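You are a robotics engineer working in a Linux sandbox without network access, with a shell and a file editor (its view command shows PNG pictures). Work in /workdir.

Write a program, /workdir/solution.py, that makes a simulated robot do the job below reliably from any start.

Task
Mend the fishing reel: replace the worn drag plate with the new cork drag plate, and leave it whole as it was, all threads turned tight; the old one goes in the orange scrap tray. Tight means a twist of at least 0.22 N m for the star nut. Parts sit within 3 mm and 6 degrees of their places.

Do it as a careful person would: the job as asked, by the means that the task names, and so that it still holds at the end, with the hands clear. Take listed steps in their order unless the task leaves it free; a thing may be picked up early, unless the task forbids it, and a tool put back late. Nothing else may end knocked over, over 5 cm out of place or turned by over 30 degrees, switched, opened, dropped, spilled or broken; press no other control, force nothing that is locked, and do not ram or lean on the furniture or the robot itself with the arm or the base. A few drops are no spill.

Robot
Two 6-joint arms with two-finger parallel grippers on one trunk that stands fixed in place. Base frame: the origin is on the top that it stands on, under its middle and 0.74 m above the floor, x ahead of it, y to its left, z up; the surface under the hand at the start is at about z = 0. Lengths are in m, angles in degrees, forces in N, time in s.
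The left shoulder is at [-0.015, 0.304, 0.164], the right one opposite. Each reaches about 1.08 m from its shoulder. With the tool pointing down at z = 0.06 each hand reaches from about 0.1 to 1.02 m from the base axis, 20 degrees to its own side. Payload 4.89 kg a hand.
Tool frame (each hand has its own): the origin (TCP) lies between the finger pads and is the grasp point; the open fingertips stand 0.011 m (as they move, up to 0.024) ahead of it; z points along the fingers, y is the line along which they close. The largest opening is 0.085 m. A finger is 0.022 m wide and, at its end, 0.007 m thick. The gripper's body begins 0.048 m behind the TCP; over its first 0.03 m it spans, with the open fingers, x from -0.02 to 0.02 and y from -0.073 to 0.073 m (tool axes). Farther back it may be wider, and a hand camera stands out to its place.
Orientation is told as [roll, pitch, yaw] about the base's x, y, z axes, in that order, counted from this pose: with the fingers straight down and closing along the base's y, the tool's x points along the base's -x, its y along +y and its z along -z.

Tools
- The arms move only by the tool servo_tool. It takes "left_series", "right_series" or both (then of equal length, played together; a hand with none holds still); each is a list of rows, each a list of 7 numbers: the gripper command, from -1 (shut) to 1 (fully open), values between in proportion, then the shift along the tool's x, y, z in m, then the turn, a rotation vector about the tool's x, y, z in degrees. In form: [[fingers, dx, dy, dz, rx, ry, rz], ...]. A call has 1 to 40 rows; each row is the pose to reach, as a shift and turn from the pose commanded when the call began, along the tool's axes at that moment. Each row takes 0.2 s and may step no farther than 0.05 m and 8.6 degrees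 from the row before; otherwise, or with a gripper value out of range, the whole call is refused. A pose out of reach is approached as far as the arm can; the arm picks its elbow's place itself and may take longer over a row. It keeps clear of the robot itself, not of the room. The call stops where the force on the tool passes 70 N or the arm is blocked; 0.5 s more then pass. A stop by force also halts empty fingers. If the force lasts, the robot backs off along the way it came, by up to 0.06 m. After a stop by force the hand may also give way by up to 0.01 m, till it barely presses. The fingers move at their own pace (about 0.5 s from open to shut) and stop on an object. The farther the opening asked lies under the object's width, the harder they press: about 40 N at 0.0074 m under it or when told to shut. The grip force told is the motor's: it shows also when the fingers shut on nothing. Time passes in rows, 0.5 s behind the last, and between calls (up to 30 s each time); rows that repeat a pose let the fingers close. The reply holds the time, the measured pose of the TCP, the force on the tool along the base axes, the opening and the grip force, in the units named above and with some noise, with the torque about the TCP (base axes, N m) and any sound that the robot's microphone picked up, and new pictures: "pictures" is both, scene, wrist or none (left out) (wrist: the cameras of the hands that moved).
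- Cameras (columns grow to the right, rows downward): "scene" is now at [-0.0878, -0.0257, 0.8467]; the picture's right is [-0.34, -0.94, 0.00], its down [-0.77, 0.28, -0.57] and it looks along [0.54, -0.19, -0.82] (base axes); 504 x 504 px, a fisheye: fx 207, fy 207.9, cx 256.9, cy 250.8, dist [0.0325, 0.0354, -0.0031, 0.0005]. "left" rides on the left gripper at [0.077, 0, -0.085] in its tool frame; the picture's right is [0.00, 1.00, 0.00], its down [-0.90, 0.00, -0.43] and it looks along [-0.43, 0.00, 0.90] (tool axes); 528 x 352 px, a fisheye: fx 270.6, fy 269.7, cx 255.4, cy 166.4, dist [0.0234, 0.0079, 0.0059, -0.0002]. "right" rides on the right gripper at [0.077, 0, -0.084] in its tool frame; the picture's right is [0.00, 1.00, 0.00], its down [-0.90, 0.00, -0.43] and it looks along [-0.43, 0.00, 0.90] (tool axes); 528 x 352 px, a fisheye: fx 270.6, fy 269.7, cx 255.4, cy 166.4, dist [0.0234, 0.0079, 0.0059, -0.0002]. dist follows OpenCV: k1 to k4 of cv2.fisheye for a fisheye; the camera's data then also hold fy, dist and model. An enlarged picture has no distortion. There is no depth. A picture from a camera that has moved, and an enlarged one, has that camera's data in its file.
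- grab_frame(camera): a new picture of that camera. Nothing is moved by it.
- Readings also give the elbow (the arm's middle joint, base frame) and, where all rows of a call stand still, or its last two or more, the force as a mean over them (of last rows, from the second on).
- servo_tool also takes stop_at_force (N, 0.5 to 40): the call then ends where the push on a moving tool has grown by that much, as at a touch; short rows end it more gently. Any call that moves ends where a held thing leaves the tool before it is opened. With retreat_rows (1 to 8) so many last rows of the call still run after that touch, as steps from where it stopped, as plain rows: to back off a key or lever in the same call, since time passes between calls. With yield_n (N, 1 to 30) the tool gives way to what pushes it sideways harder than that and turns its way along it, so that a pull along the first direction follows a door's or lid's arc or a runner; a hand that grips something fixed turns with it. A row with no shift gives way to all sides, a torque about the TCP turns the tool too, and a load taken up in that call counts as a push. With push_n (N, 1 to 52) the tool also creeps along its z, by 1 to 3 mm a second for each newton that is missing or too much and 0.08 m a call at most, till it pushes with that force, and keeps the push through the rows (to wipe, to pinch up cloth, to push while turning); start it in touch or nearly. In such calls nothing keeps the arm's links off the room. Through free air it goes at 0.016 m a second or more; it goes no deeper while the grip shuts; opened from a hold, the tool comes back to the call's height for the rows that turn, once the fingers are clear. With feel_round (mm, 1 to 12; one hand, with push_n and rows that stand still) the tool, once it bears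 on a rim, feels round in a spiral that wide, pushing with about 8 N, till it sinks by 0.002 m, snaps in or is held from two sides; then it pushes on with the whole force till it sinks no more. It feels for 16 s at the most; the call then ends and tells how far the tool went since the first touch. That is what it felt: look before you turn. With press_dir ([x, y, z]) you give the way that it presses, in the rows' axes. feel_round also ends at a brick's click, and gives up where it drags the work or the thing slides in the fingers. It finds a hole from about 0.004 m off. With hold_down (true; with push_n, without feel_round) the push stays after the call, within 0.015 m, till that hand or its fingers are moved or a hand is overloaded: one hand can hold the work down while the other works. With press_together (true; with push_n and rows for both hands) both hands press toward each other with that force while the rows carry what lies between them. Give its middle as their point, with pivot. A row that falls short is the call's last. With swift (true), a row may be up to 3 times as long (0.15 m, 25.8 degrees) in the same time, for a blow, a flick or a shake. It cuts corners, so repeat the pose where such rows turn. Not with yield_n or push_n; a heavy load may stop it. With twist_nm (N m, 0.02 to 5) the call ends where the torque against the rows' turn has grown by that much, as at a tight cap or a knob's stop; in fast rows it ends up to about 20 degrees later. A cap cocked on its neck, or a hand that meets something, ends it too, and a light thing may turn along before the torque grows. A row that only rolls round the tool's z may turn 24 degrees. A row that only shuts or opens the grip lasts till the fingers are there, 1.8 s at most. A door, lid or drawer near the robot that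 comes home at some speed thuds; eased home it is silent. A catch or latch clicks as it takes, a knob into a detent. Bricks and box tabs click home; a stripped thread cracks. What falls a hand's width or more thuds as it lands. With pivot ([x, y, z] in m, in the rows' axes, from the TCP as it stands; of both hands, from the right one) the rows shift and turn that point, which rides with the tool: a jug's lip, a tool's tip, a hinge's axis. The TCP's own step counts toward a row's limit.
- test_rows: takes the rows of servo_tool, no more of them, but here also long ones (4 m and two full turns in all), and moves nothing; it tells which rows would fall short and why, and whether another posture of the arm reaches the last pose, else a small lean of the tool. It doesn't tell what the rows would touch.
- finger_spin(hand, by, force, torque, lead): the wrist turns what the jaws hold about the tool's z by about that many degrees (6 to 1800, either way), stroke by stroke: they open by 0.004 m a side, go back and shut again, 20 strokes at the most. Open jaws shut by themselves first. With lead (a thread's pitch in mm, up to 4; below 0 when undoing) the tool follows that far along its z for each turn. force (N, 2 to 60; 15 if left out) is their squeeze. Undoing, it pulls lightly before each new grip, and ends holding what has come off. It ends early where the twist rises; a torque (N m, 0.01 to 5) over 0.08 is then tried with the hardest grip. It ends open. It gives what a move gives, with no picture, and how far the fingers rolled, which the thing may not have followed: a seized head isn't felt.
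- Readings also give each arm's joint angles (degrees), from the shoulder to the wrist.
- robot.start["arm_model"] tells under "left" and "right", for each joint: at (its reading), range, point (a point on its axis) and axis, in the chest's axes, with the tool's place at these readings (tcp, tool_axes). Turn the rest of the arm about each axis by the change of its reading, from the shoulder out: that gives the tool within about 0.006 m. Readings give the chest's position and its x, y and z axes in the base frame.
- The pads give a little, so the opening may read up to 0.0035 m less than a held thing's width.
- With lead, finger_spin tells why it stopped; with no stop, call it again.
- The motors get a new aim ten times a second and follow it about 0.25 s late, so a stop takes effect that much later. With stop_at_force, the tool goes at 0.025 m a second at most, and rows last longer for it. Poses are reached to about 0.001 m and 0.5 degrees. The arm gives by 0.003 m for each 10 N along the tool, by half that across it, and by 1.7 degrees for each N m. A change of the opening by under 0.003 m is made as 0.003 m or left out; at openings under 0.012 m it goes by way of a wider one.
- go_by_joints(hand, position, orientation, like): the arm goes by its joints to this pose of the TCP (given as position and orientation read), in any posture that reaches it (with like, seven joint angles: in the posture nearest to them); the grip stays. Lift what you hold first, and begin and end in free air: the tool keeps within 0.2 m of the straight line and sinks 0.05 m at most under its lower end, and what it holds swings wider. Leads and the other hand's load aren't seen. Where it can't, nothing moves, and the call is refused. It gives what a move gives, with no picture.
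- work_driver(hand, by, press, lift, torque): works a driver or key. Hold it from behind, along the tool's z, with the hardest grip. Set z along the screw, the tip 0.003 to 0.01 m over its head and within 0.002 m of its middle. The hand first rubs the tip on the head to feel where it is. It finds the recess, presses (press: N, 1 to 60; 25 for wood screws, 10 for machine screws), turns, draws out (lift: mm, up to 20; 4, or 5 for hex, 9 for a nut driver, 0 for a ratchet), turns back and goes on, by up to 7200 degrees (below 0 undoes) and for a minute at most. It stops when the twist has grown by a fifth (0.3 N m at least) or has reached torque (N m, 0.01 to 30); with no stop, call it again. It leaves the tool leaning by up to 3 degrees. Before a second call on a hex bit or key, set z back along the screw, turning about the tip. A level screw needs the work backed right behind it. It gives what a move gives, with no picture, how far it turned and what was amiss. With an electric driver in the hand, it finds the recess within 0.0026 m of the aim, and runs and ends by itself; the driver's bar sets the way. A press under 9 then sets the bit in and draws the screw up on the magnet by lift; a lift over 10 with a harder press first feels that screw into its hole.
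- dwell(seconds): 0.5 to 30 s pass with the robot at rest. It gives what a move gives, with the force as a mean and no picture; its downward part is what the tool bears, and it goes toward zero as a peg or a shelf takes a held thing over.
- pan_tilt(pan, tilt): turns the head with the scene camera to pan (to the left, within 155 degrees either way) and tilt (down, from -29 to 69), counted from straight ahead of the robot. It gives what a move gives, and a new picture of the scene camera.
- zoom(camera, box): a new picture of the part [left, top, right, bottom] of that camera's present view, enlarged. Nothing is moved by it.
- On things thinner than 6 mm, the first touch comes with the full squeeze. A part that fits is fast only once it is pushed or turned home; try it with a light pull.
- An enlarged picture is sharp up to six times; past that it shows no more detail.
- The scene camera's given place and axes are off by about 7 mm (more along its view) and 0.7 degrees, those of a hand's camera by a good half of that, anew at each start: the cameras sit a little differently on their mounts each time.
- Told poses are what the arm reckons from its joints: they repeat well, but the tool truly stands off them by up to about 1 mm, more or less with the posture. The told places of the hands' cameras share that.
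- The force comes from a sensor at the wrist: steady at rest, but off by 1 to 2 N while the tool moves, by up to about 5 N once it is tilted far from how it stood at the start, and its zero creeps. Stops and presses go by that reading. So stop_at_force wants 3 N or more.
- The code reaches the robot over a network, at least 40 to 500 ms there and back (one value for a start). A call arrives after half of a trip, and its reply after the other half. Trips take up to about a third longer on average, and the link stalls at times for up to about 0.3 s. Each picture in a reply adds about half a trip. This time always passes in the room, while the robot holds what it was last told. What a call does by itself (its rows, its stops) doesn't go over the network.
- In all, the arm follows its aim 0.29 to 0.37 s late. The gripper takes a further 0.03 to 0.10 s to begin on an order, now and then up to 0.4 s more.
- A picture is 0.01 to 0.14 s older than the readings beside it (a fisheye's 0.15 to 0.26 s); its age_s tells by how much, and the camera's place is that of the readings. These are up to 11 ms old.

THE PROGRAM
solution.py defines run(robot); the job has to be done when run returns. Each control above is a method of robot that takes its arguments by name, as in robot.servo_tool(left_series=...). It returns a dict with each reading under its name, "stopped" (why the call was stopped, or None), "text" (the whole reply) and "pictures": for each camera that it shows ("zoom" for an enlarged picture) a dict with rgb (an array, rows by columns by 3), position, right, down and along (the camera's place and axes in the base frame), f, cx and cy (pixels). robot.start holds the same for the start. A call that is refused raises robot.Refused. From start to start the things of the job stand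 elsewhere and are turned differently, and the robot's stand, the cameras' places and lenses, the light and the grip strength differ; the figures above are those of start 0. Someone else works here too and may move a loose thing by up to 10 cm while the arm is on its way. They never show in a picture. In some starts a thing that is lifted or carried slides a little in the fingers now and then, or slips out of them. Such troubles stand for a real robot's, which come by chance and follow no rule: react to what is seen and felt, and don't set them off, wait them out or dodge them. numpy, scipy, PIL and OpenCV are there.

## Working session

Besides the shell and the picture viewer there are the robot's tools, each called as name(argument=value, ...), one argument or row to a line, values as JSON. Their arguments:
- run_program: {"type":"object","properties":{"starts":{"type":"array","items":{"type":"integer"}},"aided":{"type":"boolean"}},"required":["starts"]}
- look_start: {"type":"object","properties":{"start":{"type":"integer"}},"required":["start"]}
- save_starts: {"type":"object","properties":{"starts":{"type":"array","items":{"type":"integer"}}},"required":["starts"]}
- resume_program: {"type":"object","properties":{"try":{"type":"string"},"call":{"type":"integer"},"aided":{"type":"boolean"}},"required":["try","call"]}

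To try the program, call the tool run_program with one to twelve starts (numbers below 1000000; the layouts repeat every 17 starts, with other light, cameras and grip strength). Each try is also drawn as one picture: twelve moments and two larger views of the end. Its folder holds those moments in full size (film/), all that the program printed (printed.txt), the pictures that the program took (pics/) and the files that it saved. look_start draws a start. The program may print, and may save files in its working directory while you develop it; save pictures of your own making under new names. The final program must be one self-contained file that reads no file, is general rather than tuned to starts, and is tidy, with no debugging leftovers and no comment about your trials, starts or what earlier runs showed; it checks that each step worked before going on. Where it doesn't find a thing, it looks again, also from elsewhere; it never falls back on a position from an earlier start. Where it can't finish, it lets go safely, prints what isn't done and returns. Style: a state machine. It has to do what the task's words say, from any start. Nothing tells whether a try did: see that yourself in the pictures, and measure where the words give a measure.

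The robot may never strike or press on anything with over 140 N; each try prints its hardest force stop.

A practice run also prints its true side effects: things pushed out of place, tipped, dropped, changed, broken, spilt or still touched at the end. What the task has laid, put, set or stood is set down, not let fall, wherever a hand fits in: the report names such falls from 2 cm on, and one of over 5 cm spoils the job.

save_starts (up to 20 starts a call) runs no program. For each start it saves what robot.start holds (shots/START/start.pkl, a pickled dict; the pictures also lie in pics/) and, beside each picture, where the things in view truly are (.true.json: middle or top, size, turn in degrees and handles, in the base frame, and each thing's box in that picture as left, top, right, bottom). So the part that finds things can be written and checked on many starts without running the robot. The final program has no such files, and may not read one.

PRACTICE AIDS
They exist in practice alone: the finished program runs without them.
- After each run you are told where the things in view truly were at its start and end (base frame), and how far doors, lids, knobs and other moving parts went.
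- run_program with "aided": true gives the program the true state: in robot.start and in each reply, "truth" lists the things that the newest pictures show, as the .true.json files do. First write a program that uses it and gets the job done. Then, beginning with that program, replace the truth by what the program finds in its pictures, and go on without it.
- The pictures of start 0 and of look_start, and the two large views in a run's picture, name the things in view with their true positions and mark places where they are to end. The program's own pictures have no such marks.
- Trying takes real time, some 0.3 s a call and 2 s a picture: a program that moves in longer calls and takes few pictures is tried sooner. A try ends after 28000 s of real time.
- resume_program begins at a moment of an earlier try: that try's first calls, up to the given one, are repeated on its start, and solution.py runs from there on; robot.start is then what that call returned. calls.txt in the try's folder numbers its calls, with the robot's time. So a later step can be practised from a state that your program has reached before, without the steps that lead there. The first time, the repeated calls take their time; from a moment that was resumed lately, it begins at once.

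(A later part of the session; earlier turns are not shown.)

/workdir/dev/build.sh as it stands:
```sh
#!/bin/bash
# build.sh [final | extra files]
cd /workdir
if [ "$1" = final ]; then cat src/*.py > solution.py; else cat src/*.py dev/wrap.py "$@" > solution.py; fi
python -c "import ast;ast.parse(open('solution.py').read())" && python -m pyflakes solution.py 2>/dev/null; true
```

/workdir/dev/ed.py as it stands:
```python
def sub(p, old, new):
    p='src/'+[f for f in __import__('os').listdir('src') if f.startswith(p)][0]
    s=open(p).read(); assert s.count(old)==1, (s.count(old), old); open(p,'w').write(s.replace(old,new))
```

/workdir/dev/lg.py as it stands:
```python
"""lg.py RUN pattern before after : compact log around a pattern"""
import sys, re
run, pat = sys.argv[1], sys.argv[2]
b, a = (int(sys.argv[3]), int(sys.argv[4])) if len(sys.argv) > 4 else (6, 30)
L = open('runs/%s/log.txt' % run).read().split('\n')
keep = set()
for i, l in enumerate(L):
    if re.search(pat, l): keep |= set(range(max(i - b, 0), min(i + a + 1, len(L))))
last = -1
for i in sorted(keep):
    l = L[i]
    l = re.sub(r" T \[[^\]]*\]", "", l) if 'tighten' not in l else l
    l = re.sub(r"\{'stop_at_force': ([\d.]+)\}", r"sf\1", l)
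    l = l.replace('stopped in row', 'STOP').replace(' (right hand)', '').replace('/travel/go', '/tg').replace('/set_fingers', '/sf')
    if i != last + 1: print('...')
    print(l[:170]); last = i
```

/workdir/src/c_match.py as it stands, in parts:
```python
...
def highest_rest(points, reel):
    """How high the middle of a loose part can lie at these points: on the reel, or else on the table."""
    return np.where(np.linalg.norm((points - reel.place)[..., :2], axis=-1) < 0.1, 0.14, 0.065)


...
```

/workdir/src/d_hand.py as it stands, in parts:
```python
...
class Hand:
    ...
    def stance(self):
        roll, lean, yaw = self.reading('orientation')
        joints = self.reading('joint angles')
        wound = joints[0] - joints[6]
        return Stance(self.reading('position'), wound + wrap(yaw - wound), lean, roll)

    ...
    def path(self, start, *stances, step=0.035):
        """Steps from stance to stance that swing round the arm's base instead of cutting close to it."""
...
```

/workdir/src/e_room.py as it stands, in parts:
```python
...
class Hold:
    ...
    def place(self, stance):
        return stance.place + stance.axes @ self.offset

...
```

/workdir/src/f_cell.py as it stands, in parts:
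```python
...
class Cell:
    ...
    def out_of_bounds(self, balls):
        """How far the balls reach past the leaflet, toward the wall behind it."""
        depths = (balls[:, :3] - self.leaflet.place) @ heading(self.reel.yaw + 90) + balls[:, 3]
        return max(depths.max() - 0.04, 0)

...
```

```bash
cd /workdir && python dev/lg.py 036_start14 "passe[sd]|70 N|force on the tool (was|rose|pass)" 6 4 | head -40; tail -22 runs/036_start14/log.txt | cut -c1-200; grep -n -E "^==|^!!|DROP|loc|likely" runs/036_start3/log.txt | cut -c1-160 | tail -32
```

```text
...
71 153.6 unscrew/probe 3 sf4.0 [180.1 -102.5 139.2] [0.0, 0.0, -149.0] F [-0.2, -0.5, 0.6] w44.1 f28 j-165  
== lift_off star nut call 71
72 155.4 lift_off/draw_off/probe 4 sf4.0 [180.1 -102.6 151.1] [0.0, 0.0, -149.0] F [0.8, 0.2, -0.4] w44.1 f29 j-165  
   see4 lift_off/check_hold/see star nut OK [180.1 -102.7 127.0] off [0.0 -0.1 -0.7] edge [0.83 0.65] col 1.00 yaw 31.5
== park star nut call 73
75 159.6 park/set_down/tg 11  [329.6 -320.2 54.6] [-0.2, 0.1, 150.1] F [-0.1, -0.1, 0.0] w43.5 f28 j-158  
76 162.5 park/set_down/probe 11 sf4.0 [330.2 -320.1 22.0] [0.0, 0.0, 150.1] F [-0.8, -0.5, 3.2] w43.5 f28 j-158 STOP 11: the force on the tool passed its limit at 70 N (t
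77 163.9 park/set_down/release/sf 1  [330.1 -320.2 22.0] [0.0, 0.0, 150.1] F [-0.1, -0.5, -0.1] w62.3 f0 j-158  stops so far: 1, the hardest at 70 N
78 165.2 park/set_down/rise/go 2  [330.5 -320.3 52.4] [-0.1, 0.1, 150.1] F [0.4, -0.6, -0.4] w62.3 f0 j-158  stops so far: 1, the hardest at 70 N
   see5 park/look_again/see_lying/see star nut OK [330.5 -320.3 0.0] off [0.3 -0.2 0.0] edge [0.86 0.65] col 1.00 yaw 30.4
== take_off collar call 79
80 167.1 take_off/grip_on_spindle/release/sf 1  [330.5 -320.3 52.3] [0.0, 0.0, 150.1] F [0.4, -0.6, -0.5] w40.3 f0 j-158  stops so far: 1, the hardest at 70 N
83 171.0 take_off/grip_on_spindle/approach/tg 11  [180.0 -102.7 146.9] [0.2, 0.0, -179.7] F [0.8, -0.8, 0.6] w40.3 f0 j-134  stops so far: 1, the hardest at 70 N
   see6 take_off/grip_on_spindle/see_on_spindle/see collar OK [180.8 -102.6 91.7] off [0.6 0.0 -3.3] edge [0.54 0.58] col 0.81 yaw 0.0
85 172.7 take_off/grip_on_spindle/grip/settle 0  [180.1 -102.8 146.8] [0.2, -0.1, -179.7] F [0.7, -0.9, 0.3] w40.3 f0 j-134  stops so far: 1, the hardest at 70 N
86 175.5 take_off/grip_on_spindle/grip/probe 9 sf8.0 [180.3 -102.6 116.9] [0.2, -0.1, -179.7] F [-0.2, 0.1, 0.1] w40.3 f0 j-134  stops so far: 1, the hardest at 70 N
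87 176.9 take_off/grip_on_spindle/grip/shut/sf 1  [180.3 -102.6 117.0] [0.1, -0.1, -179.7] F [0.1, 0.2, 0.7] w22.0 f29 j-134  stops so far: 1, the hardest at 70 N
== lift_off collar call 87
88 180.2 lift_off/draw_off/probe 11 sf12.0 [180.1 -102.8 153.4] [0.2, -0.1, -179.7] F [0.4, -0.3, -0.6] w22.0 f29 j-134  stops so far: 1, the hardest at 70 N
   see7 lift_off/check_hold/see collar OK [180.0 -102.9 127.2] off [0.0 0.0 -0.2] edge [0.85 0.74] col 1.00 yaw 0.0
== park collar call 89
91 184.8 park/set_down/tg 12  [389.9 -280.2 56.2] [0.1, -0.1, 135.1] F [0.1, -0.4, 0.5] w22.0 f28 j-134  stops so far: 1, the hardest at 70 N
92 187.7 park/set_down/probe 11 sf4.0 [390.5 -280.1 25.7] [0.1, -0.1, 135.1] F [0.4, -1.1, 0.9] w22.0 f29 j-134 STOP 10: the force on the tool changed by as much as was a
93 189.1 park/set_down/release/sf 1  [390.4 -280.1 25.6] [0.1, -0.1, 135.1] F [0.3, -1.1, 0.3] w40.0 f0 j-134  stops so far: 1, the hardest at 70 N
94 190.4 park/set_down/rise/go 2  [389.7 -280.2 55.6] [0.1, -0.1, 135.1] F [0.1, -0.8, 0.0] w40.0 f0 j-134  stops so far: 1, the hardest at 70 N
   see8 park/look_again/see_lying/see collar OK [390.2 -280.2 0.0] off [-0.2 -0.1 0.0] edge [0.88 0.77] col 1.00 yaw 0.0
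== take_off spool call 95
96 192.3 take_off/grip_on_spindle/release/sf 1  [389.7 -280.2 55.5] [0.1, -0.1, 135.1] F [0.1, -0.6, 0.1] w49.9 f0 j-134  stops so far: 1, the hardest at 70 N
99 195.9 take_off/grip_on_spindle/approach/tg 10  [180.1 -103.0 133.8] [0.1, 0.0, 135.1] F [-0.4, -0.1, -0.3] w49.9 f0 j-89  stops so far: 1, the hardest at 70 N
   see9 take_off/grip_on_spindle/see_on_spindle/see spool OK [180.4 -103.0 49.1] off [0.2 -0.4 -3.9] edge [0.49 0.53 0.59] col 0.88 yaw 135.3
101 197.8 take_off/grip_on_spindle/grip/settle 0  [180.3 -103.0 133.8] [0.1, -0.1, 135.1] F [-0.5, -0.1, -0.3] w49.9 f0 j-89  stops so far: 1, the hardest at 70 N
102 200.6 take_off/grip_on_spindle/grip/probe 9 sf8.0 [180.4 -102.9 103.4] [0.1, -0.1, 135.1] F [-0.3, -0.4, 0.2] w49.9 f0 j-89  stops so far: 1, the hardest at 70 N
103 202.7 take_off/grip_on_spindle/grip/shut/sf 1  [180.4 -102.9 103.5] [0.1, -0.1, 135.1] F [-0.9, -1.0, 0.3] w31.9 f28 j-89  stops so far: 1, the hardest at 70 N
== lift_off spool call 103
104 207.9 lift_off/draw_off/probe 21 sf12.0 [180.1 -102.9 181.9] [0.1, -0.1, 135.1] F [0.4, 0.0, -1.3] w31.9 f29 j-89  stops so far: 1, the hardest at 70 N
   see10 lift_off/check_hold/see spool OK [179.9 -102.6 126.8] off [0.1 0.1 -0.6] edge [0.87 0.57 0.53] col 0.79 yaw 135.2
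== park spool call 105
107 211.3 park/set_down/travel 7  [339.1 -139.3 141.1] [0.2, 0.2, 110.7] F [0.1, -0.2, 0.8] w36.5 f0 j-85  stops so far: 1, the hardest at 70 N
DROP spool [339.0 -139.2 86.0] from axis 163
282 535.5 put_on/travel 15  [179.7 -102.5 181.7] [-0.1, 0.0, 135.3] F [0.0, -0.6, 0.0] T [0.11, -0.01, 0.01] w36.5 f0 j-89  stops so far: 1, the hardest at 70 N
DROP spool [180.0 -102.5 127.5] from axis 0
!! put_on Slipped()
== recover spool call 282
283 536.9 recover/release/set_fingers 1  [179.8 -102.5 181.7] [0.0, 0.0, 135.3] F [0.0, -0.7, -0.2] T [0.12, -0.01, 0.0] w50.5 f0 j-89  stops so far: 1, the hardest at 70 N
284 538.2 recover/rise/go 2  [179.9 -102.5 211.8] [-0.1, 0.0, 135.3] F [0.0, -0.5, -0.3] T [0.09, -0.02, -0.01] w50.5 f0 j-89  stops so far: 1, the hardest at 70 N
286 540.6 recover/face/travel/go 5  [113.0 -111.3 119.1] [0.1, -0.1, 119.9] F [-0.1, -0.4, 0.8] T [0.07, -0.01, 0.01] w50.5 f0 j-65  stops so far: 1, the hardest at 70 N
   see34 recover/see_on_spindle/see spool NO [180.1 -102.5 48.4] off [-0.1 0.1 -4.6] edge [0.11 0.05 0.06] col 0.40 
289 543.4 recover/search/viewpoints/face/travel/go 4  [156.1 -67.7 197.5] [-0.3, 20.0, 119.8] F [-1.2, -1.1, 0.0] T [0.14, -0.17, 0.08] w50.5 f0 j-54  stops so far: 1, the hardest at 70 N
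292 546.3 recover/search/viewpoints/face/travel/go 6  [288.6 -40.0 178.5] [0.0, 0.1, 119.9] F [-0.6, -0.5, 0.5] T [0.08, -0.09, 0.01] w50.5 f0 j-78  stops so far: 1, the hardest at 70 N
295 550.6 recover/search/viewpoints/face/travel/go 13  [117.4 5.2 178.1] [-0.1, -0.3, -149.7] F [0.1, -1.3, -0.2] T [0.22, -0.01, 0.01] w50.5 f0 j-146  stops so far: 1, the hardest at 70 N
   likely35 spool 3 [334.0 -110.0 34.0] [270.0 -82.0 124.0] [218.0 -42.0 14.0] [-18.0 34.0 14.0] [170.0 6.0 14.0]
298 555.1 recover/search/examine/viewpoints/face/travel/go 8  [292.4 -114.1 161.5] [0.3, 19.9, 180.0] F [-1.6, 0.0, 1.5] T [0.0, -0.14, -0.01] w50.5 f0 j-141  stops so far: 1, the hardest at 70 N
301 557.7 recover/search/examine/viewpoints/face/travel/go 4  [374.3 -113.3 152.0] [0.2, -0.1, -180.0] F [0.5, -1.5, 0.1] T [0.22, 0.06, 0.01] w50.5 f0 j-153  stops so far: 1, the hardest at 70 N
304 567.3 recover/search/examine/viewpoints/face/travel/go 39  [300.8 -62.4 151.8] [-0.1, -0.3, -119.7] F [0.9, -1.0, 0.7] T [0.17, 0.11, 0.01] w50.5 f0 j158  stops so far: 1, the hardest at 70 N
   loc36 recover/search/examine spool 3 at [334.0 -110.0 34.0] score 1.05 [337.1 -107.9 22.4] yaw 152 tilt 179 fall -133
== rescue spool call 305
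306 590.2 rescue/release/set_fingers 1  [300.9 -62.4 151.7] [-0.1, -0.3, -120.2] F [0.1, -0.9, 0.7] T [0.15, 0.01, 0.0] w41.2 f0 j158  stops so far: 1, the hardest at 70 N
!! rescue Stuck('the spool lies where the fingers cannot get at it')
== give_up spool call 306
307 591.7 give_up/release/set_fingers 1  [300.9 -62.4 151.7] [-0.1, -0.3, -120.2] F [0.2, -1.3, 0.7] T [0.2, 0.02, 0.01] w50.5 f0 j158  stops so far: 1, the hardest at 70 N
308 597.9 give_up/probe 26 {'stop_at_force': 20.0} [300.6 -62.6 250.0] [-0.1, -0.3, -120.2] F [-0.2, -1.0, 0.4] T [0.14, -0.04, 0.0] w50.5 f0 j158  stops so far: 1, the hardest at 70 N
269:   likely38 spool 3 [406.0 -186.0 64.0] [534.0 -170.0 64.0] [286.0 -174.0 64.0] [582.0 -126.0 14.0] [298.0 -98.0 14.0]
273:   loc39 recover/search/examine spool 3 at [406.0 -186.0 64.0] score 0.79 [404.2 -196.5 49.0] yaw -0 tilt 91 fall -124
274:== rescue spool call 335
280:== park spool call 342
287:== fetch spool call 349
296:== put_on spool call 359
298:DROP spool [324.6 -187.6 102.8] from axis 75
299:!! put_on Slipped()
300:== recover spool call 361
308:   likely44 spool 3 [370.0 -214.0 24.0] [306.0 -202.0 84.0] [298.0 -106.0 14.0] [586.0 -134.0 34.0] [486.0 -42.0 14.0]
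312:   loc45 recover/search/examine spool 3 at [370.0 -214.0 24.0] score 0.99 [370.0 -214.0 23.7] yaw 67 tilt 2 fall -113
314:== fetch spool call 385
322:== put_on spool call 394
324:DROP spool [298.1 -183.3 126.7] from axis 48
325:!! put_on Slipped()
326:== recover spool call 396
334:   likely50 spool 3 [294.0 -102.0 14.0] [342.0 -146.0 74.0] [558.0 -146.0 64.0] [510.0 -66.0 14.0] [226.0 -102.0 14.0]
338:   loc51 recover/search/examine spool 3 at [342.0 -146.0 74.0] score 0.27 [295.2 -137.6 56.3] yaw 168 tilt 38 fall -149
342:   loc52 recover/search/examine spool 3 at [558.0 -146.0 64.0] score 0.39 [574.9 -131.9 49.0] yaw 105 tilt 92 fall 40
346:   likely53 spool 3 [558.0 -166.0 64.0] [298.0 -114.0 14.0] [610.0 -122.0 34.0] [214.0 -202.0 14.0] [418.0 -218.0 14.0]
350:   loc54 recover/search/examine spool 3 at [214.0 -202.0 14.0] score 0.27 [252.4 -171.8 24.0] yaw 144 tilt 158 fall 51
354:   loc55 recover/search/examine spool 3 at [418.0 -218.0 14.0] score 0.09 [411.6 -212.0 75.6] yaw 75 tilt 119 fall 72
358:   likely56 spool 3 [306.0 -130.0 14.0] [242.0 -114.0 84.0] [386.0 58.0 14.0] [-114.0 -226.0 64.0] [338.0 14.0 64.0]
362:   loc57 recover/search/examine spool 3 at [242.0 -114.0 84.0] score 0.31 [254.5 -170.6 36.8] yaw 57 tilt 142 fall -54
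366:   loc58 recover/search/examine spool 3 at [-114.0 -226.0 64.0] score 0.33 [-158.4 -307.6 50.1] yaw 124 tilt 87 fall -133
772:   likely59 spool 3 [10.0 -422.0 54.0] [-14.0 -358.0 64.0] [-38.0 86.0 14.0] [-10.0 -34.0 14.0] [14.0 -490.0 24.0]
776:   loc60 recover/search/examine spool 3 at [-14.0 -358.0 64.0] score 0.27 [10.3 -388.4 49.8] yaw 5 tilt 87 fall -49
1034:   loc61 recover/search/examine spool 2 at [-38.0 86.0 14.0] score 0.31 [-40.8 37.5 46.0] yaw -38 tilt 126 fall 108
1502:   likely62 spool 3 [-14.0 -2.0 14.0] [-78.0 10.0 44.0]
1674:   loc63 recover/search/examine spool 3 at [-78.0 10.0 44.0] score 0.27 [-30.2 -17.9 51.1] yaw 62 tilt 45 fall 98
1967:!! recover Stuck('the spool was not found')
1968:== give_up spool call 2105
```

```bash
cd /workdir && grep -H "passed its limit" runs/0{24,25,26,27,28,29,30,31,32,33,34,35,36}*/log.txt | sed -E 's/ T \[[^]]*\]//; s/runs\///; s/log.txt//; s/stopped in row//; s/the force on the tool passed its limit//' | cut -c1-210; grep -h "set_down/probe" runs/0{24,25,26,27,28,29,30,31,32,33,34,35,36}*/log.txt | wc -l; grep "^76 " runs/036_start14/log.txt
```

```text
026_start6/:695 985.3 screw/regrip_nut/shut/set_fingers 1  [306.3 -96.8 138.8] [-0.5, 0.0, 167.9] F [0.0, -1.1, 1.0] w0.0 f34 j-135  1 (right hand):  at 70 N (the readings are from after the stop); the commande
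026_start6/:1055 1462.7 screw/regrip_nut/shut/set_fingers 1  [305.6 -96.4 139.1] [-1.3, -0.2, 168.4] F [0.1, -0.6, 0.6] w0.0 f33 j-136  1 (right hand):  at 70 N (the readings are from after the stop); the comma
035_start16/:554 1098.7 recover/search/viewpoints/face/travel/go 30  [699.0 -231.2 217.2] [-0.4, 0.1, -118.1] F [1.4, -1.8, 4.9] w53.6 f0 j123  30 (right hand):  at 90 N (the readings are from after the stop); 
035_start16/:691 1437.1 recover/search/examine/viewpoints/face/travel/go 5  [428.1 -75.5 149.5] [0.0, 5.5, 119.0] F [4.8, 4.1, 2.6] w53.3 f4 j-89  4 (right hand):  at 80 N (the readings are from after the stop)
035_start16/:695 1442.5 recover/face/travel/go 9  [360.6 -78.8 201.8] [-2.8, 7.0, 121.9] F [2.3, 2.5, 4.3] w51.7 f2 j-87  5 (right hand):  at 82 N (the readings are from after the stop); the commanded pose is n
035_start16/:700 1448.8 fetch/approach/travel/go 19  [305.4 -72.0 221.9] [-7.9, 2.8, 80.6] F [0.4, 3.4, 5.1] w46.8 f0 j-40  8 (right hand):  at 84 N (the readings are from after the stop); the commanded pose is
035_start16/:704 1453.4 recover/search/viewpoints/face/travel/go 6  [232.8 -59.9 224.0] [-5.4, 17.1, 89.7] F [2.0, 2.1, 5.3] w41.6 f6 j-35  6 (right hand):  at 91 N (the readings are from after the stop); the c
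035_start16/:708 1458.2 recover/face/travel/go 10  [279.8 -101.0 249.1] [-5.6, 1.4, 73.3] F [5.0, 1.3, 2.0] w46.1 f21 j-35  7 (right hand):  at 83 N (the readings are from after the stop); the commanded pose is
035_start16/:712 1463.8 recover/face/travel/go 7  [291.5 -136.6 173.0] [0.4, -0.5, 60.2] F [1.5, -2.0, 2.4] w41.6 f0 j-31  7 (right hand):  at 70 N (the readings are from after the stop); the commanded pose is 
035_start16/:717 1473.7 fetch/approach/travel/go 25  [252.0 -46.9 219.0] [0.0, -1.5, 74.7] F [0.5, -1.3, 5.2] w64.1 f1 j-31  22 (right hand):  at 158 N (the readings are from after the stop); the commanded pose
035_start16/:721 1481.9 fetch/approach/travel/go 27  [250.2 -50.2 218.2] [0.9, -0.2, 75.5] F [1.0, -0.3, 5.6] w66.4 f1 j-32  24 (right hand):  at 70 N (the readings are from after the stop); the commanded pose 
035_start16/:725 1491.4 fetch/approach/travel/go 28  [248.4 -46.2 218.0] [1.5, -0.8, 74.9] F [0.9, 1.0, 2.8] w63.5 f2 j-31  25 (right hand):  at 72 N (the readings are from after the stop); the commanded pose i
035_start16/:729 1501.1 fetch/approach/travel/go 30  [248.5 -46.4 215.9] [2.6, -1.0, 75.3] F [2.0, 0.0, 6.0] w65.5 f1 j-32  27 (right hand):  at 78 N (the readings are from after the stop); the commanded pose i
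035_start16/:733 1510.5 fetch/approach/travel/go 32  [249.8 -48.4 217.9] [1.1, 0.0, 75.2] F [-0.5, -0.5, 6.1] w65.5 f2 j-32  29 (right hand):  at 70 N (the readings are from after the stop); the commanded pose 
035_start16/:737 1517.4 fetch/approach/travel/go 17  [247.8 -45.4 214.9] [3.2, -1.2, 75.3] F [1.9, 1.4, 4.3] w66.4 f1 j-33  14 (right hand):  at 147 N (the readings are from after the stop); the commanded pose 
035_start6/:1558 1627.2 recover/search/viewpoints/face/travel/go 21  [690.0 -227.6 219.7] [-3.3, 0.5, -117.2] F [-2.1, 1.2, 6.2] w53.7 f17 j122  21 (right hand):  at 70 N (the readings are from after the stop);
035_start9/:456 808.4 park/set_down/travel/go 26  [307.5 -201.2 51.5] [42.5, 2.6, 2.7] F [-0.4, -0.2, 1.0] w44.9 f3 j-26  3 (right hand):  at 71 N (the readings are from after the stop); the commanded pose is n
035_start9/:461 811.2 park/set_down/travel/go 25  [306.7 -203.9 52.3] [41.8, 1.8, 2.8] F [-2.6, -5.3, -0.4] w34.3 f1 j-27  2 (right hand):  at 89 N (the readings are from after the stop); the commanded pose is 
035_start9/:466 813.7 park/set_down/travel/go 25  [306.9 -212.4 45.4] [39.6, 0.7, 3.2] F [-1.3, -1.5, 0.6] w10.1 f35 j-28  2 (right hand):  at 72 N (the readings are from after the stop); the commanded pose is 
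035_start9/:471 816.6 park/set_down/travel/go 27  [306.8 -212.3 45.7] [38.8, 0.4, 3.2] F [1.4, -0.8, 0.9] w10.1 f35 j-27  3 (right hand):  at 82 N (the readings are from after the stop); the commanded pose is n
035_start9/:476 819.6 park/set_down/travel/go 28  [306.7 -212.2 45.8] [38.3, 0.0, 3.2] F [-1.0, -2.0, 0.9] w10.1 f34 j-26  2 (right hand):  at 78 N (the readings are from after the stop); the commanded pose is 
035_start9/:481 822.5 park/set_down/travel/go 30  [306.6 -212.0 46.0] [37.7, -0.2, 3.3] F [1.3, -1.7, 1.0] w10.1 f35 j-26  2 (right hand):  at 95 N (the readings are from after the stop); the commanded pose is 
035_start9/:486 825.5 park/set_down/travel/go 32  [306.6 -212.1 46.0] [37.7, -0.2, 3.3] F [0.1, -1.2, 0.8] w10.1 f34 j-26  3 (right hand):  at 70 N (the readings are from after the stop); the commanded pose is 
035_start9/:491 828.5 park/set_down/travel/go 33  [306.6 -212.0 46.1] [37.5, -0.2, 3.4] F [-0.2, -1.6, 0.9] w10.1 f35 j-26  3 (right hand):  at 70 N (the readings are from after the stop); the commanded pose is
035_start9/:496 831.5 park/set_down/travel/go 35  [306.7 -212.0 46.1] [37.4, -0.2, 3.4] F [0.2, -1.7, 0.8] w10.1 f35 j-25  3 (right hand):  at 70 N (the readings are from after the stop); the commanded pose is 
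035_start9/:501 834.5 park/set_down/travel/go 36  [306.7 -212.1 46.2] [37.2, -0.2, 3.4] F [0.2, -1.6, 1.2] w10.1 f35 j-25  2 (right hand):  at 70 N (the readings are from after the stop); the commanded pose is 
036_start14/:76 162.5 park/set_down/probe 11 {'stop_at_force': 4.0} [330.2 -320.1 22.0] [0.0, 0.0, 150.1] F [-0.8, -0.5, 3.2] w43.5 f28 j-158  11 (right hand):  at 70 N (the readings are from after the stop); t
375
76 162.5 park/set_down/probe 11 {'stop_at_force': 4.0} [330.2 -320.1 22.0] [0.0, 0.0, 150.1] F [-0.8, -0.5, 3.2] T [0.07, 0.02, 0.02] w43.5 f28 j-158 stopped in row 11 (right hand): the force on the tool passed its limit at 70 N (the readings are from after the stop); the commanded pose is now the measured one stops so far: 1, the hardest at 70 N
```

```bash
cd /workdir && sed -n 355,1970p runs/036_start3/log.txt | sed -E 's/ T \[[^]]*\]//; s/^[0-9]+ +test/test/; s/row [0-9]+/row N/g; s/[0-9.]+ (m|degrees)/X/g' | cut -c1-170 | uniq -c | head -70
```

```text
      1 457 937.4 recover/search/viewpoints/face/travel/go 11  [191.1 -176.0 192.2] [0.3, 20.2, -30.1] F [-0.7, -0.8, 0.3] w50.4 f0 j45  
      1 460 941.9 recover/search/viewpoints/face/travel/go 15  [267.3 -222.0 173.1] [0.0, 0.2, -120.0] F [0.3, -0.3, 0.1] w50.4 f0 j136  
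      1 463 944.9 recover/search/viewpoints/face/travel/go 7  [157.0 -82.6 173.2] [-0.1, 0.2, -90.0] F [0.9, -1.2, -0.9] w50.4 f0 j141  
      1    likely56 spool 3 [306.0 -130.0 14.0] [242.0 -114.0 84.0] [386.0 58.0 14.0] [-114.0 -226.0 64.0] [338.0 14.0 64.0]
      1 466 948.7 recover/search/examine/viewpoints/face/travel/go 5  [242.8 -154.1 205.9] [0.2, 20.1, -89.9] F [0.3, -1.4, 0.7] w50.4 f0 j105  
      1 469 951.9 recover/search/examine/viewpoints/face/travel/go 8  [319.6 -178.5 196.2] [0.2, 0.2, -120.0] F [0.3, -0.2, -0.2] w50.4 f0 j141  
      1 472 954.5 recover/search/examine/viewpoints/face/travel/go 5  [242.5 -74.5 196.3] [0.1, 0.2, -90.3] F [1.2, -0.7, -0.1] w50.4 f0 j132  
      1    loc57 recover/search/examine spool 3 at [242.0 -114.0 84.0] score 0.31 [254.5 -170.6 36.8] yaw 57 tilt 142 fall -54
      1 475 985.8 recover/search/examine/viewpoints/face/travel/go 19  [-79.1 -205.1 185.8] [0.2, 19.9, 30.0] F [-1.7, 0.0, -0.1] w50.4 f0 j42  
      1 478 990.4 recover/search/examine/viewpoints/face/travel/go 15  [-37.5 -160.8 176.2] [-0.1, -0.2, 119.7] F [0.2, -0.4, 0.0] w50.4 f0 j-38  
      1 481 994.6 recover/search/examine/viewpoints/face/travel/go 13  [-178.4 -148.5 176.0] [0.2, 0.1, -150.2] F [0.7, -0.8, -0.1] w50.4 f0 j-100  
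      1    loc58 recover/search/examine spool 3 at [-114.0 -226.0 64.0] score 0.33 [-158.4 -307.6 50.1] yaw 124 tilt 87 fall -133
      1 test right hand would fall short: row N, 7, 8, 9, 10, 11, 12, 13, 14, 15, 16, 17, 18, 19, 20, 21, 22, 23, 24, 25, 26, 27, 28, 29, 30, 31 (row N: the arm wo
      1 test right hand would fall short: row N, 7, 8, 9, 10, 11, 12, 13, 14, 15, 16, 17, 18, 19, 20, 21, 22, 23, 24, 25, 26 (row N: the arm would meet the robot's
      1 test right hand would fall short: row N, 7, 8, 9, 10, 11, 12, 13, 14, 15, 16, 17, 18, 19, 20, 21, 22, 23, 24, 25, 26, 27, 28 (row N: the arm would meet the
      1 test right hand would fall short: row N, 5, 6, 7, 8, 9, 10, 11, 12, 13, 14, 15, 16, 17, 18, 19, 20, 21, 22 (row N: the arm would meet the robot's body; sho
      2 test right hand would fall short: row N, 7, 8, 9, 10, 11, 12, 13, 14, 15, 16, 17, 18, 19, 20, 21, 22, 23, 24, 25, 26, 27, 28, 29, 30, 31, 32, 33, 34, 35, 3
      3 test right hand would fall short: row N, 5, 6, 7, 8, 9, 10, 11, 12, 13, 14, 15, 16, 17, 18, 19, 20, 21 (row N: the arm would meet the robot's body; short b
      1 test right hand would fall short: row N, 6, 7, 8, 9, 10, 11, 12, 13, 14, 15, 16, 17, 18, 19, 20, 21, 22, 23 (row N: the arm would meet the robot's body; sh
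      2 test right hand would fall short: row N, 5, 6, 7, 8, 9, 10, 11, 12, 13, 14, 15, 16, 17, 18, 19, 20, 21, 22, 23 (row N: the arm would meet the robot's body;
      1 test right hand would fall short: row N, 6, 7, 8, 9, 10, 11, 12, 13, 14, 15, 16, 17, 18, 19, 20, 21, 22, 23, 24, 25 (row N: the arm would meet the robot's 
      2 test right hand would fall short: row N, 5, 6, 7, 8, 9, 10, 11, 12, 13, 14, 15, 16, 17, 18, 19, 20, 21, 22, 23, 24, 25 (row N: the arm would meet the robot
      1 test right hand would fall short: row N, 7, 8, 9, 10, 11, 12, 13, 14, 15, 16, 17, 18, 19, 20, 21, 22, 23, 24, 25, 26, 27, 28, 29, 30, 31, 32, 33, 34, 35, 3
      2 test right hand would fall short: row N, 6, 7, 8, 9, 10, 11, 12, 13, 14, 15, 16, 17, 18, 19, 20, 21, 22, 23, 24, 25, 26, 27, 28, 29, 30, 31, 32, 33, 34, 35
      1 test right hand would fall short: row N, 8, 9, 10, 11, 12, 13, 14, 15, 16, 17, 18, 19, 20, 21, 22, 23, 24, 25, 26, 27, 28, 29, 30, 31, 32, 33, 34, 35 (row 
      1 test right hand would fall short: row N, 7, 8, 9, 10, 11, 12, 13, 14, 15, 16, 17, 18, 19, 20, 21, 22, 23, 24, 25, 26, 27, 28, 29, 30, 31, 32, 33, 34, 35 (r
      1 test right hand would fall short: row N, 6, 7, 8, 9, 10, 11, 12, 13, 14, 15, 16, 17, 18, 19, 20, 21, 22, 23, 24, 25, 26, 27, 28, 29, 30, 31, 32, 33, 34, 35
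      2 test right hand would fall short: row N, 8, 9, 10, 11, 12, 13, 14, 15, 16, 17, 18, 19, 20, 21, 22, 23, 24, 25, 26, 27, 28, 29, 30, 31, 32, 33, 34, 35, 36, 
      1 test right hand would fall short: row N, 7, 8, 9, 10, 11, 12, 13, 14, 15, 16, 17, 18, 19, 20, 21, 22, 23, 24, 25, 26, 27, 28, 29, 30, 31, 32, 33, 34, 35, 3
      1 test right hand would fall short: row N, 6, 7, 8, 9, 10, 11, 12, 13, 14, 15, 16, 17, 18, 19, 20, 21, 22 (row N: the arm would meet the robot's body; short 
      2 test right hand would fall short: row N, 5, 6, 7, 8, 9, 10, 11, 12, 13, 14, 15, 16, 17, 18, 19, 20, 21, 22 (row N: the arm would meet the robot's body; sho
      2 test right hand would fall short: row N, 6, 7, 8, 9, 10, 11, 12, 13, 14, 15, 16, 17, 18, 19, 20, 21, 22, 23 (row N: the arm would meet the robot's body; sh
      1 test right hand would fall short: row N, 5, 6, 7, 8, 9, 10, 11, 12, 13, 14, 15, 16, 17, 18, 19, 20, 21, 22, 23 (row N: the arm would meet the robot's body;
      1 test right hand would fall short: row N, 6, 7, 8, 9, 10, 11, 12, 13, 14, 15, 16, 17, 18, 19, 20, 21, 22, 23, 24, 25, 26, 27, 28, 29, 30 (row N: the arm wou
      1 test right hand would fall short: row N, 7, 8, 9, 10, 11, 12, 13, 14, 15, 16, 17, 18, 19, 20, 21, 22, 23, 24, 25, 26, 27 (row N: the arm would meet the rob
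      1 test right hand would fall short: row N, 7, 8, 9, 10, 11, 12, 13, 14, 15, 16, 17, 18, 19, 20, 21, 22, 23, 24, 25, 26, 27, 28, 29 (row N: the arm would meet
      1 test right hand would fall short: row N, 7, 8, 9, 10, 11, 12, 13, 14, 15, 16, 17, 18, 19, 20, 21, 22, 23, 24, 25, 26 (row N: the arm would meet the robot's
      1 test right hand would fall short: row N, 6, 7, 8, 9, 10, 11, 12, 13, 14, 15, 16, 17, 18, 19, 20, 21, 22, 23, 24 (row N: the arm would meet the robot's body
      1 test right hand would fall short: row N, 6, 7, 8, 9, 10, 11, 12, 13, 14, 15, 16, 17, 18, 19, 20, 21, 22, 23, 24, 25, 26 (row N: the arm would meet the robo
      1 test right hand would fall short: row N, 7, 8, 9, 10, 11, 12, 13, 14, 15, 16, 17, 18, 19, 20, 21, 22, 23, 24, 25, 26, 27, 28 (row N: the arm would meet the
      1 test right hand would fall short: row N, 6, 7, 8, 9, 10, 11, 12, 13, 14, 15, 16, 17, 18, 19, 20, 21, 22, 23, 24, 25, 26 (row N: the arm would meet the robo
      1 test right hand would fall short: row N, 6, 7, 8, 9, 10, 11, 12, 13, 14, 15, 16, 17, 18, 19, 20, 21, 22, 23, 24, 25, 26, 27 (row N: the arm would meet the 
      1 test right hand would fall short: row N, 7, 8, 9, 10, 11, 12, 13, 14, 15, 16, 17, 18, 19, 20, 21, 22, 23, 24, 25, 26, 27, 28 (row N: the arm would meet the
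      2 test right hand would fall short: row N, 6, 7, 8, 9, 10, 11, 12, 13, 14, 15, 16, 17, 18, 19, 20, 21, 22, 23, 24, 25, 26, 27, 28, 29 (row N: the arm would m
      1 test right hand would fall short: row N, 7, 8, 9, 10, 11, 12, 13, 14, 15, 16, 17, 18, 19, 20, 21, 22, 23, 24, 25, 26, 27, 28, 29, 30, 31 (row N: the arm wo
      2 test right hand would fall short: row N, 6, 7, 8, 9, 10, 11, 12, 13, 14, 15, 16, 17, 18, 19, 20, 21, 22, 23, 24, 25, 26, 27, 28, 29, 30, 31 (row N: the arm
      3 test right hand would fall short: row N, 7, 8, 9, 10, 11, 12, 13, 14, 15, 16, 17, 18, 19, 20, 21, 22, 23, 24, 25, 26, 27, 28, 29, 30, 31, 32, 33, 34, 35 (r
      1 test right hand would fall short: row N, 7, 8, 9, 10, 11, 12, 13, 14, 15, 16, 17, 18, 19, 20, 21, 22, 23, 24 (row N: the arm would meet the robot's body; s
      1 test right hand would fall short: row N, 7, 8, 9, 10, 11, 12, 13, 14, 15, 16, 17, 18, 19, 20, 21, 22, 23 (row N: the arm would meet the robot's body; short
      1 test right hand would fall short: row N, 6, 7, 8, 9, 10, 11, 12, 13, 14, 15, 16, 17, 18, 19, 20, 21, 22, 23, 24, 25 (row N: the arm would meet the robot's 
      2 test right hand would fall short: row N, 6, 7, 8, 9, 10, 11, 12, 13, 14, 15, 16, 17, 18, 19, 20, 21 (row N: the arm would meet the robot's body; short by 0
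      1 test right hand would fall short: row N, 5, 6, 7, 8, 9, 10, 11, 12, 13, 14, 15, 16, 17, 18, 19, 20, 21 (row N: the arm would meet the robot's body; short b
      1 test right hand would fall short: row N, 8, 9, 10, 11, 12, 13, 14, 15, 16, 17, 18, 19, 20, 21, 22, 23, 24 (row N: the arm would meet the robot's body; shor
      1 test right hand would fall short: row N, 7, 8, 9, 10, 11, 12, 13, 14, 15, 16, 17, 18, 19, 20, 21, 22, 23 (row N: the arm would meet the robot's body; short
      1 test right hand would fall short: row N, 6, 7, 8, 9, 10, 11, 12, 13, 14, 15, 16, 17, 18, 19, 20, 21, 22, 23, 24, 25 (row N: the arm would meet the robot's 
      1 test right hand would fall short: row N, 7, 8, 9, 10, 11, 12, 13, 14, 15, 16, 17, 18, 19, 20, 21, 22, 23, 24 (row N: the arm would meet the robot's body; s
      1 test right hand would fall short: row N, 6, 7, 8, 9, 10, 11, 12, 13, 14, 15, 16, 17, 18, 19, 20, 21, 22 (row N: the arm would meet the robot's body; short 
      1 test right hand would fall short: row N, 6, 7, 8, 9, 10, 11, 12, 13, 14, 15, 16, 17, 18, 19, 20, 21, 22, 23, 24 (row N: the arm would meet the robot's body
      1 test right hand would fall short: row N, 8, 9, 10, 11, 12, 13, 14, 15, 16, 17, 18, 19, 20, 21, 22, 23, 24 (row N: the arm would meet the robot's body; shor
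      1 test right hand would fall short: row N, 7, 8, 9, 10, 11, 12, 13, 14, 15, 16, 17, 18, 19, 20, 21, 22, 23 (row N: the arm would meet the robot's body; short
      1 test right hand would fall short: row N, 7, 8, 9, 10, 11, 12, 13, 14, 15, 16, 17, 18, 19, 20, 21, 22, 23, 24, 25 (row N: the arm would meet the robot's bod
      1 test right hand would fall short: row N, 6, 7, 8, 9, 10, 11, 12, 13, 14, 15, 16, 17, 18, 19, 20, 21, 22, 23, 24 (row N: the arm would meet the robot's body
      2 test right hand would fall short: row N, 6, 7, 8, 9, 10, 11, 12, 13, 14, 15, 16, 17, 18, 19, 20, 21, 22, 23, 24, 25 (row N: the arm would meet the robot's 
      1 test right hand would fall short: row N, 6, 7, 8, 9, 10, 11, 12, 13, 14, 15, 16, 17, 18, 19, 20, 21, 22, 23, 24, 25, 26 (row N: the arm would meet the robo
      2 test right hand would fall short: row N, 6, 7, 8, 9, 10, 11, 12, 13, 14, 15, 16, 17, 18, 19, 20, 21, 22, 23, 24, 25, 26, 27 (row N: the arm would meet the 
      1 test right hand would fall short: row N, 7, 8, 9, 10, 11, 12, 13, 14, 15, 16, 17, 18, 19, 20, 21, 22, 23, 24 (row N: the arm would meet the robot's body; s
      1 test right hand would fall short: row N, 6, 7, 8, 9, 10, 11, 12, 13, 14, 15, 16, 17, 18, 19, 20, 21, 22 (row N: the arm would meet the robot's body; short 
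      1 test right hand would fall short: row N, 6, 7, 8, 9, 10, 11, 12, 13, 14, 15, 16, 17, 18, 19, 20, 21, 22, 23, 24 (row N: the arm would meet the robot's body
      1 test right hand would fall short: row N, 7, 8, 9, 10, 11, 12, 13, 14, 15, 16, 17, 18, 19, 20, 21, 22, 23, 24, 25, 26 (row N: the arm would meet the robot's
      1 test right hand would fall short: row N, 6, 7, 8, 9, 10, 11, 12, 13, 14, 15, 16, 17, 18, 19, 20, 21, 22, 23, 24 (row N: the arm would meet the robot's body
```

```bash
cd /workdir && cat > /tmp/e3.py <<'E'
import sys; sys.path.insert(0,'dev')
from ed import sub
sub('f_', '''WRIST_RANGE = 165
''', '''WRIST_RANGE = 165
REAR = -0.03            # behind this x the robot's own post would bar the hand's way back
''')
sub('f_', '''                if gap > -0.002 and not self.out_of_bounds(balls):
''', '''                if gap > -0.002 and stance.place[0] > REAR and not self.out_of_bounds(balls):
''')
sub('f_', '''        return (place[2] > highest_rest(place, self.reel) or self.out_of_bounds(point)
''', '''        return (place[2] > highest_rest(place, self.reel) or place[0] < REAR or self.out_of_bounds(point)
''')
sub('f_', '''(-20, 25, 70, 105)''', '''(-20, 20, 55, 90)''')
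E
python /tmp/e3.py && dev/build.sh
```

```text
(no output)
```

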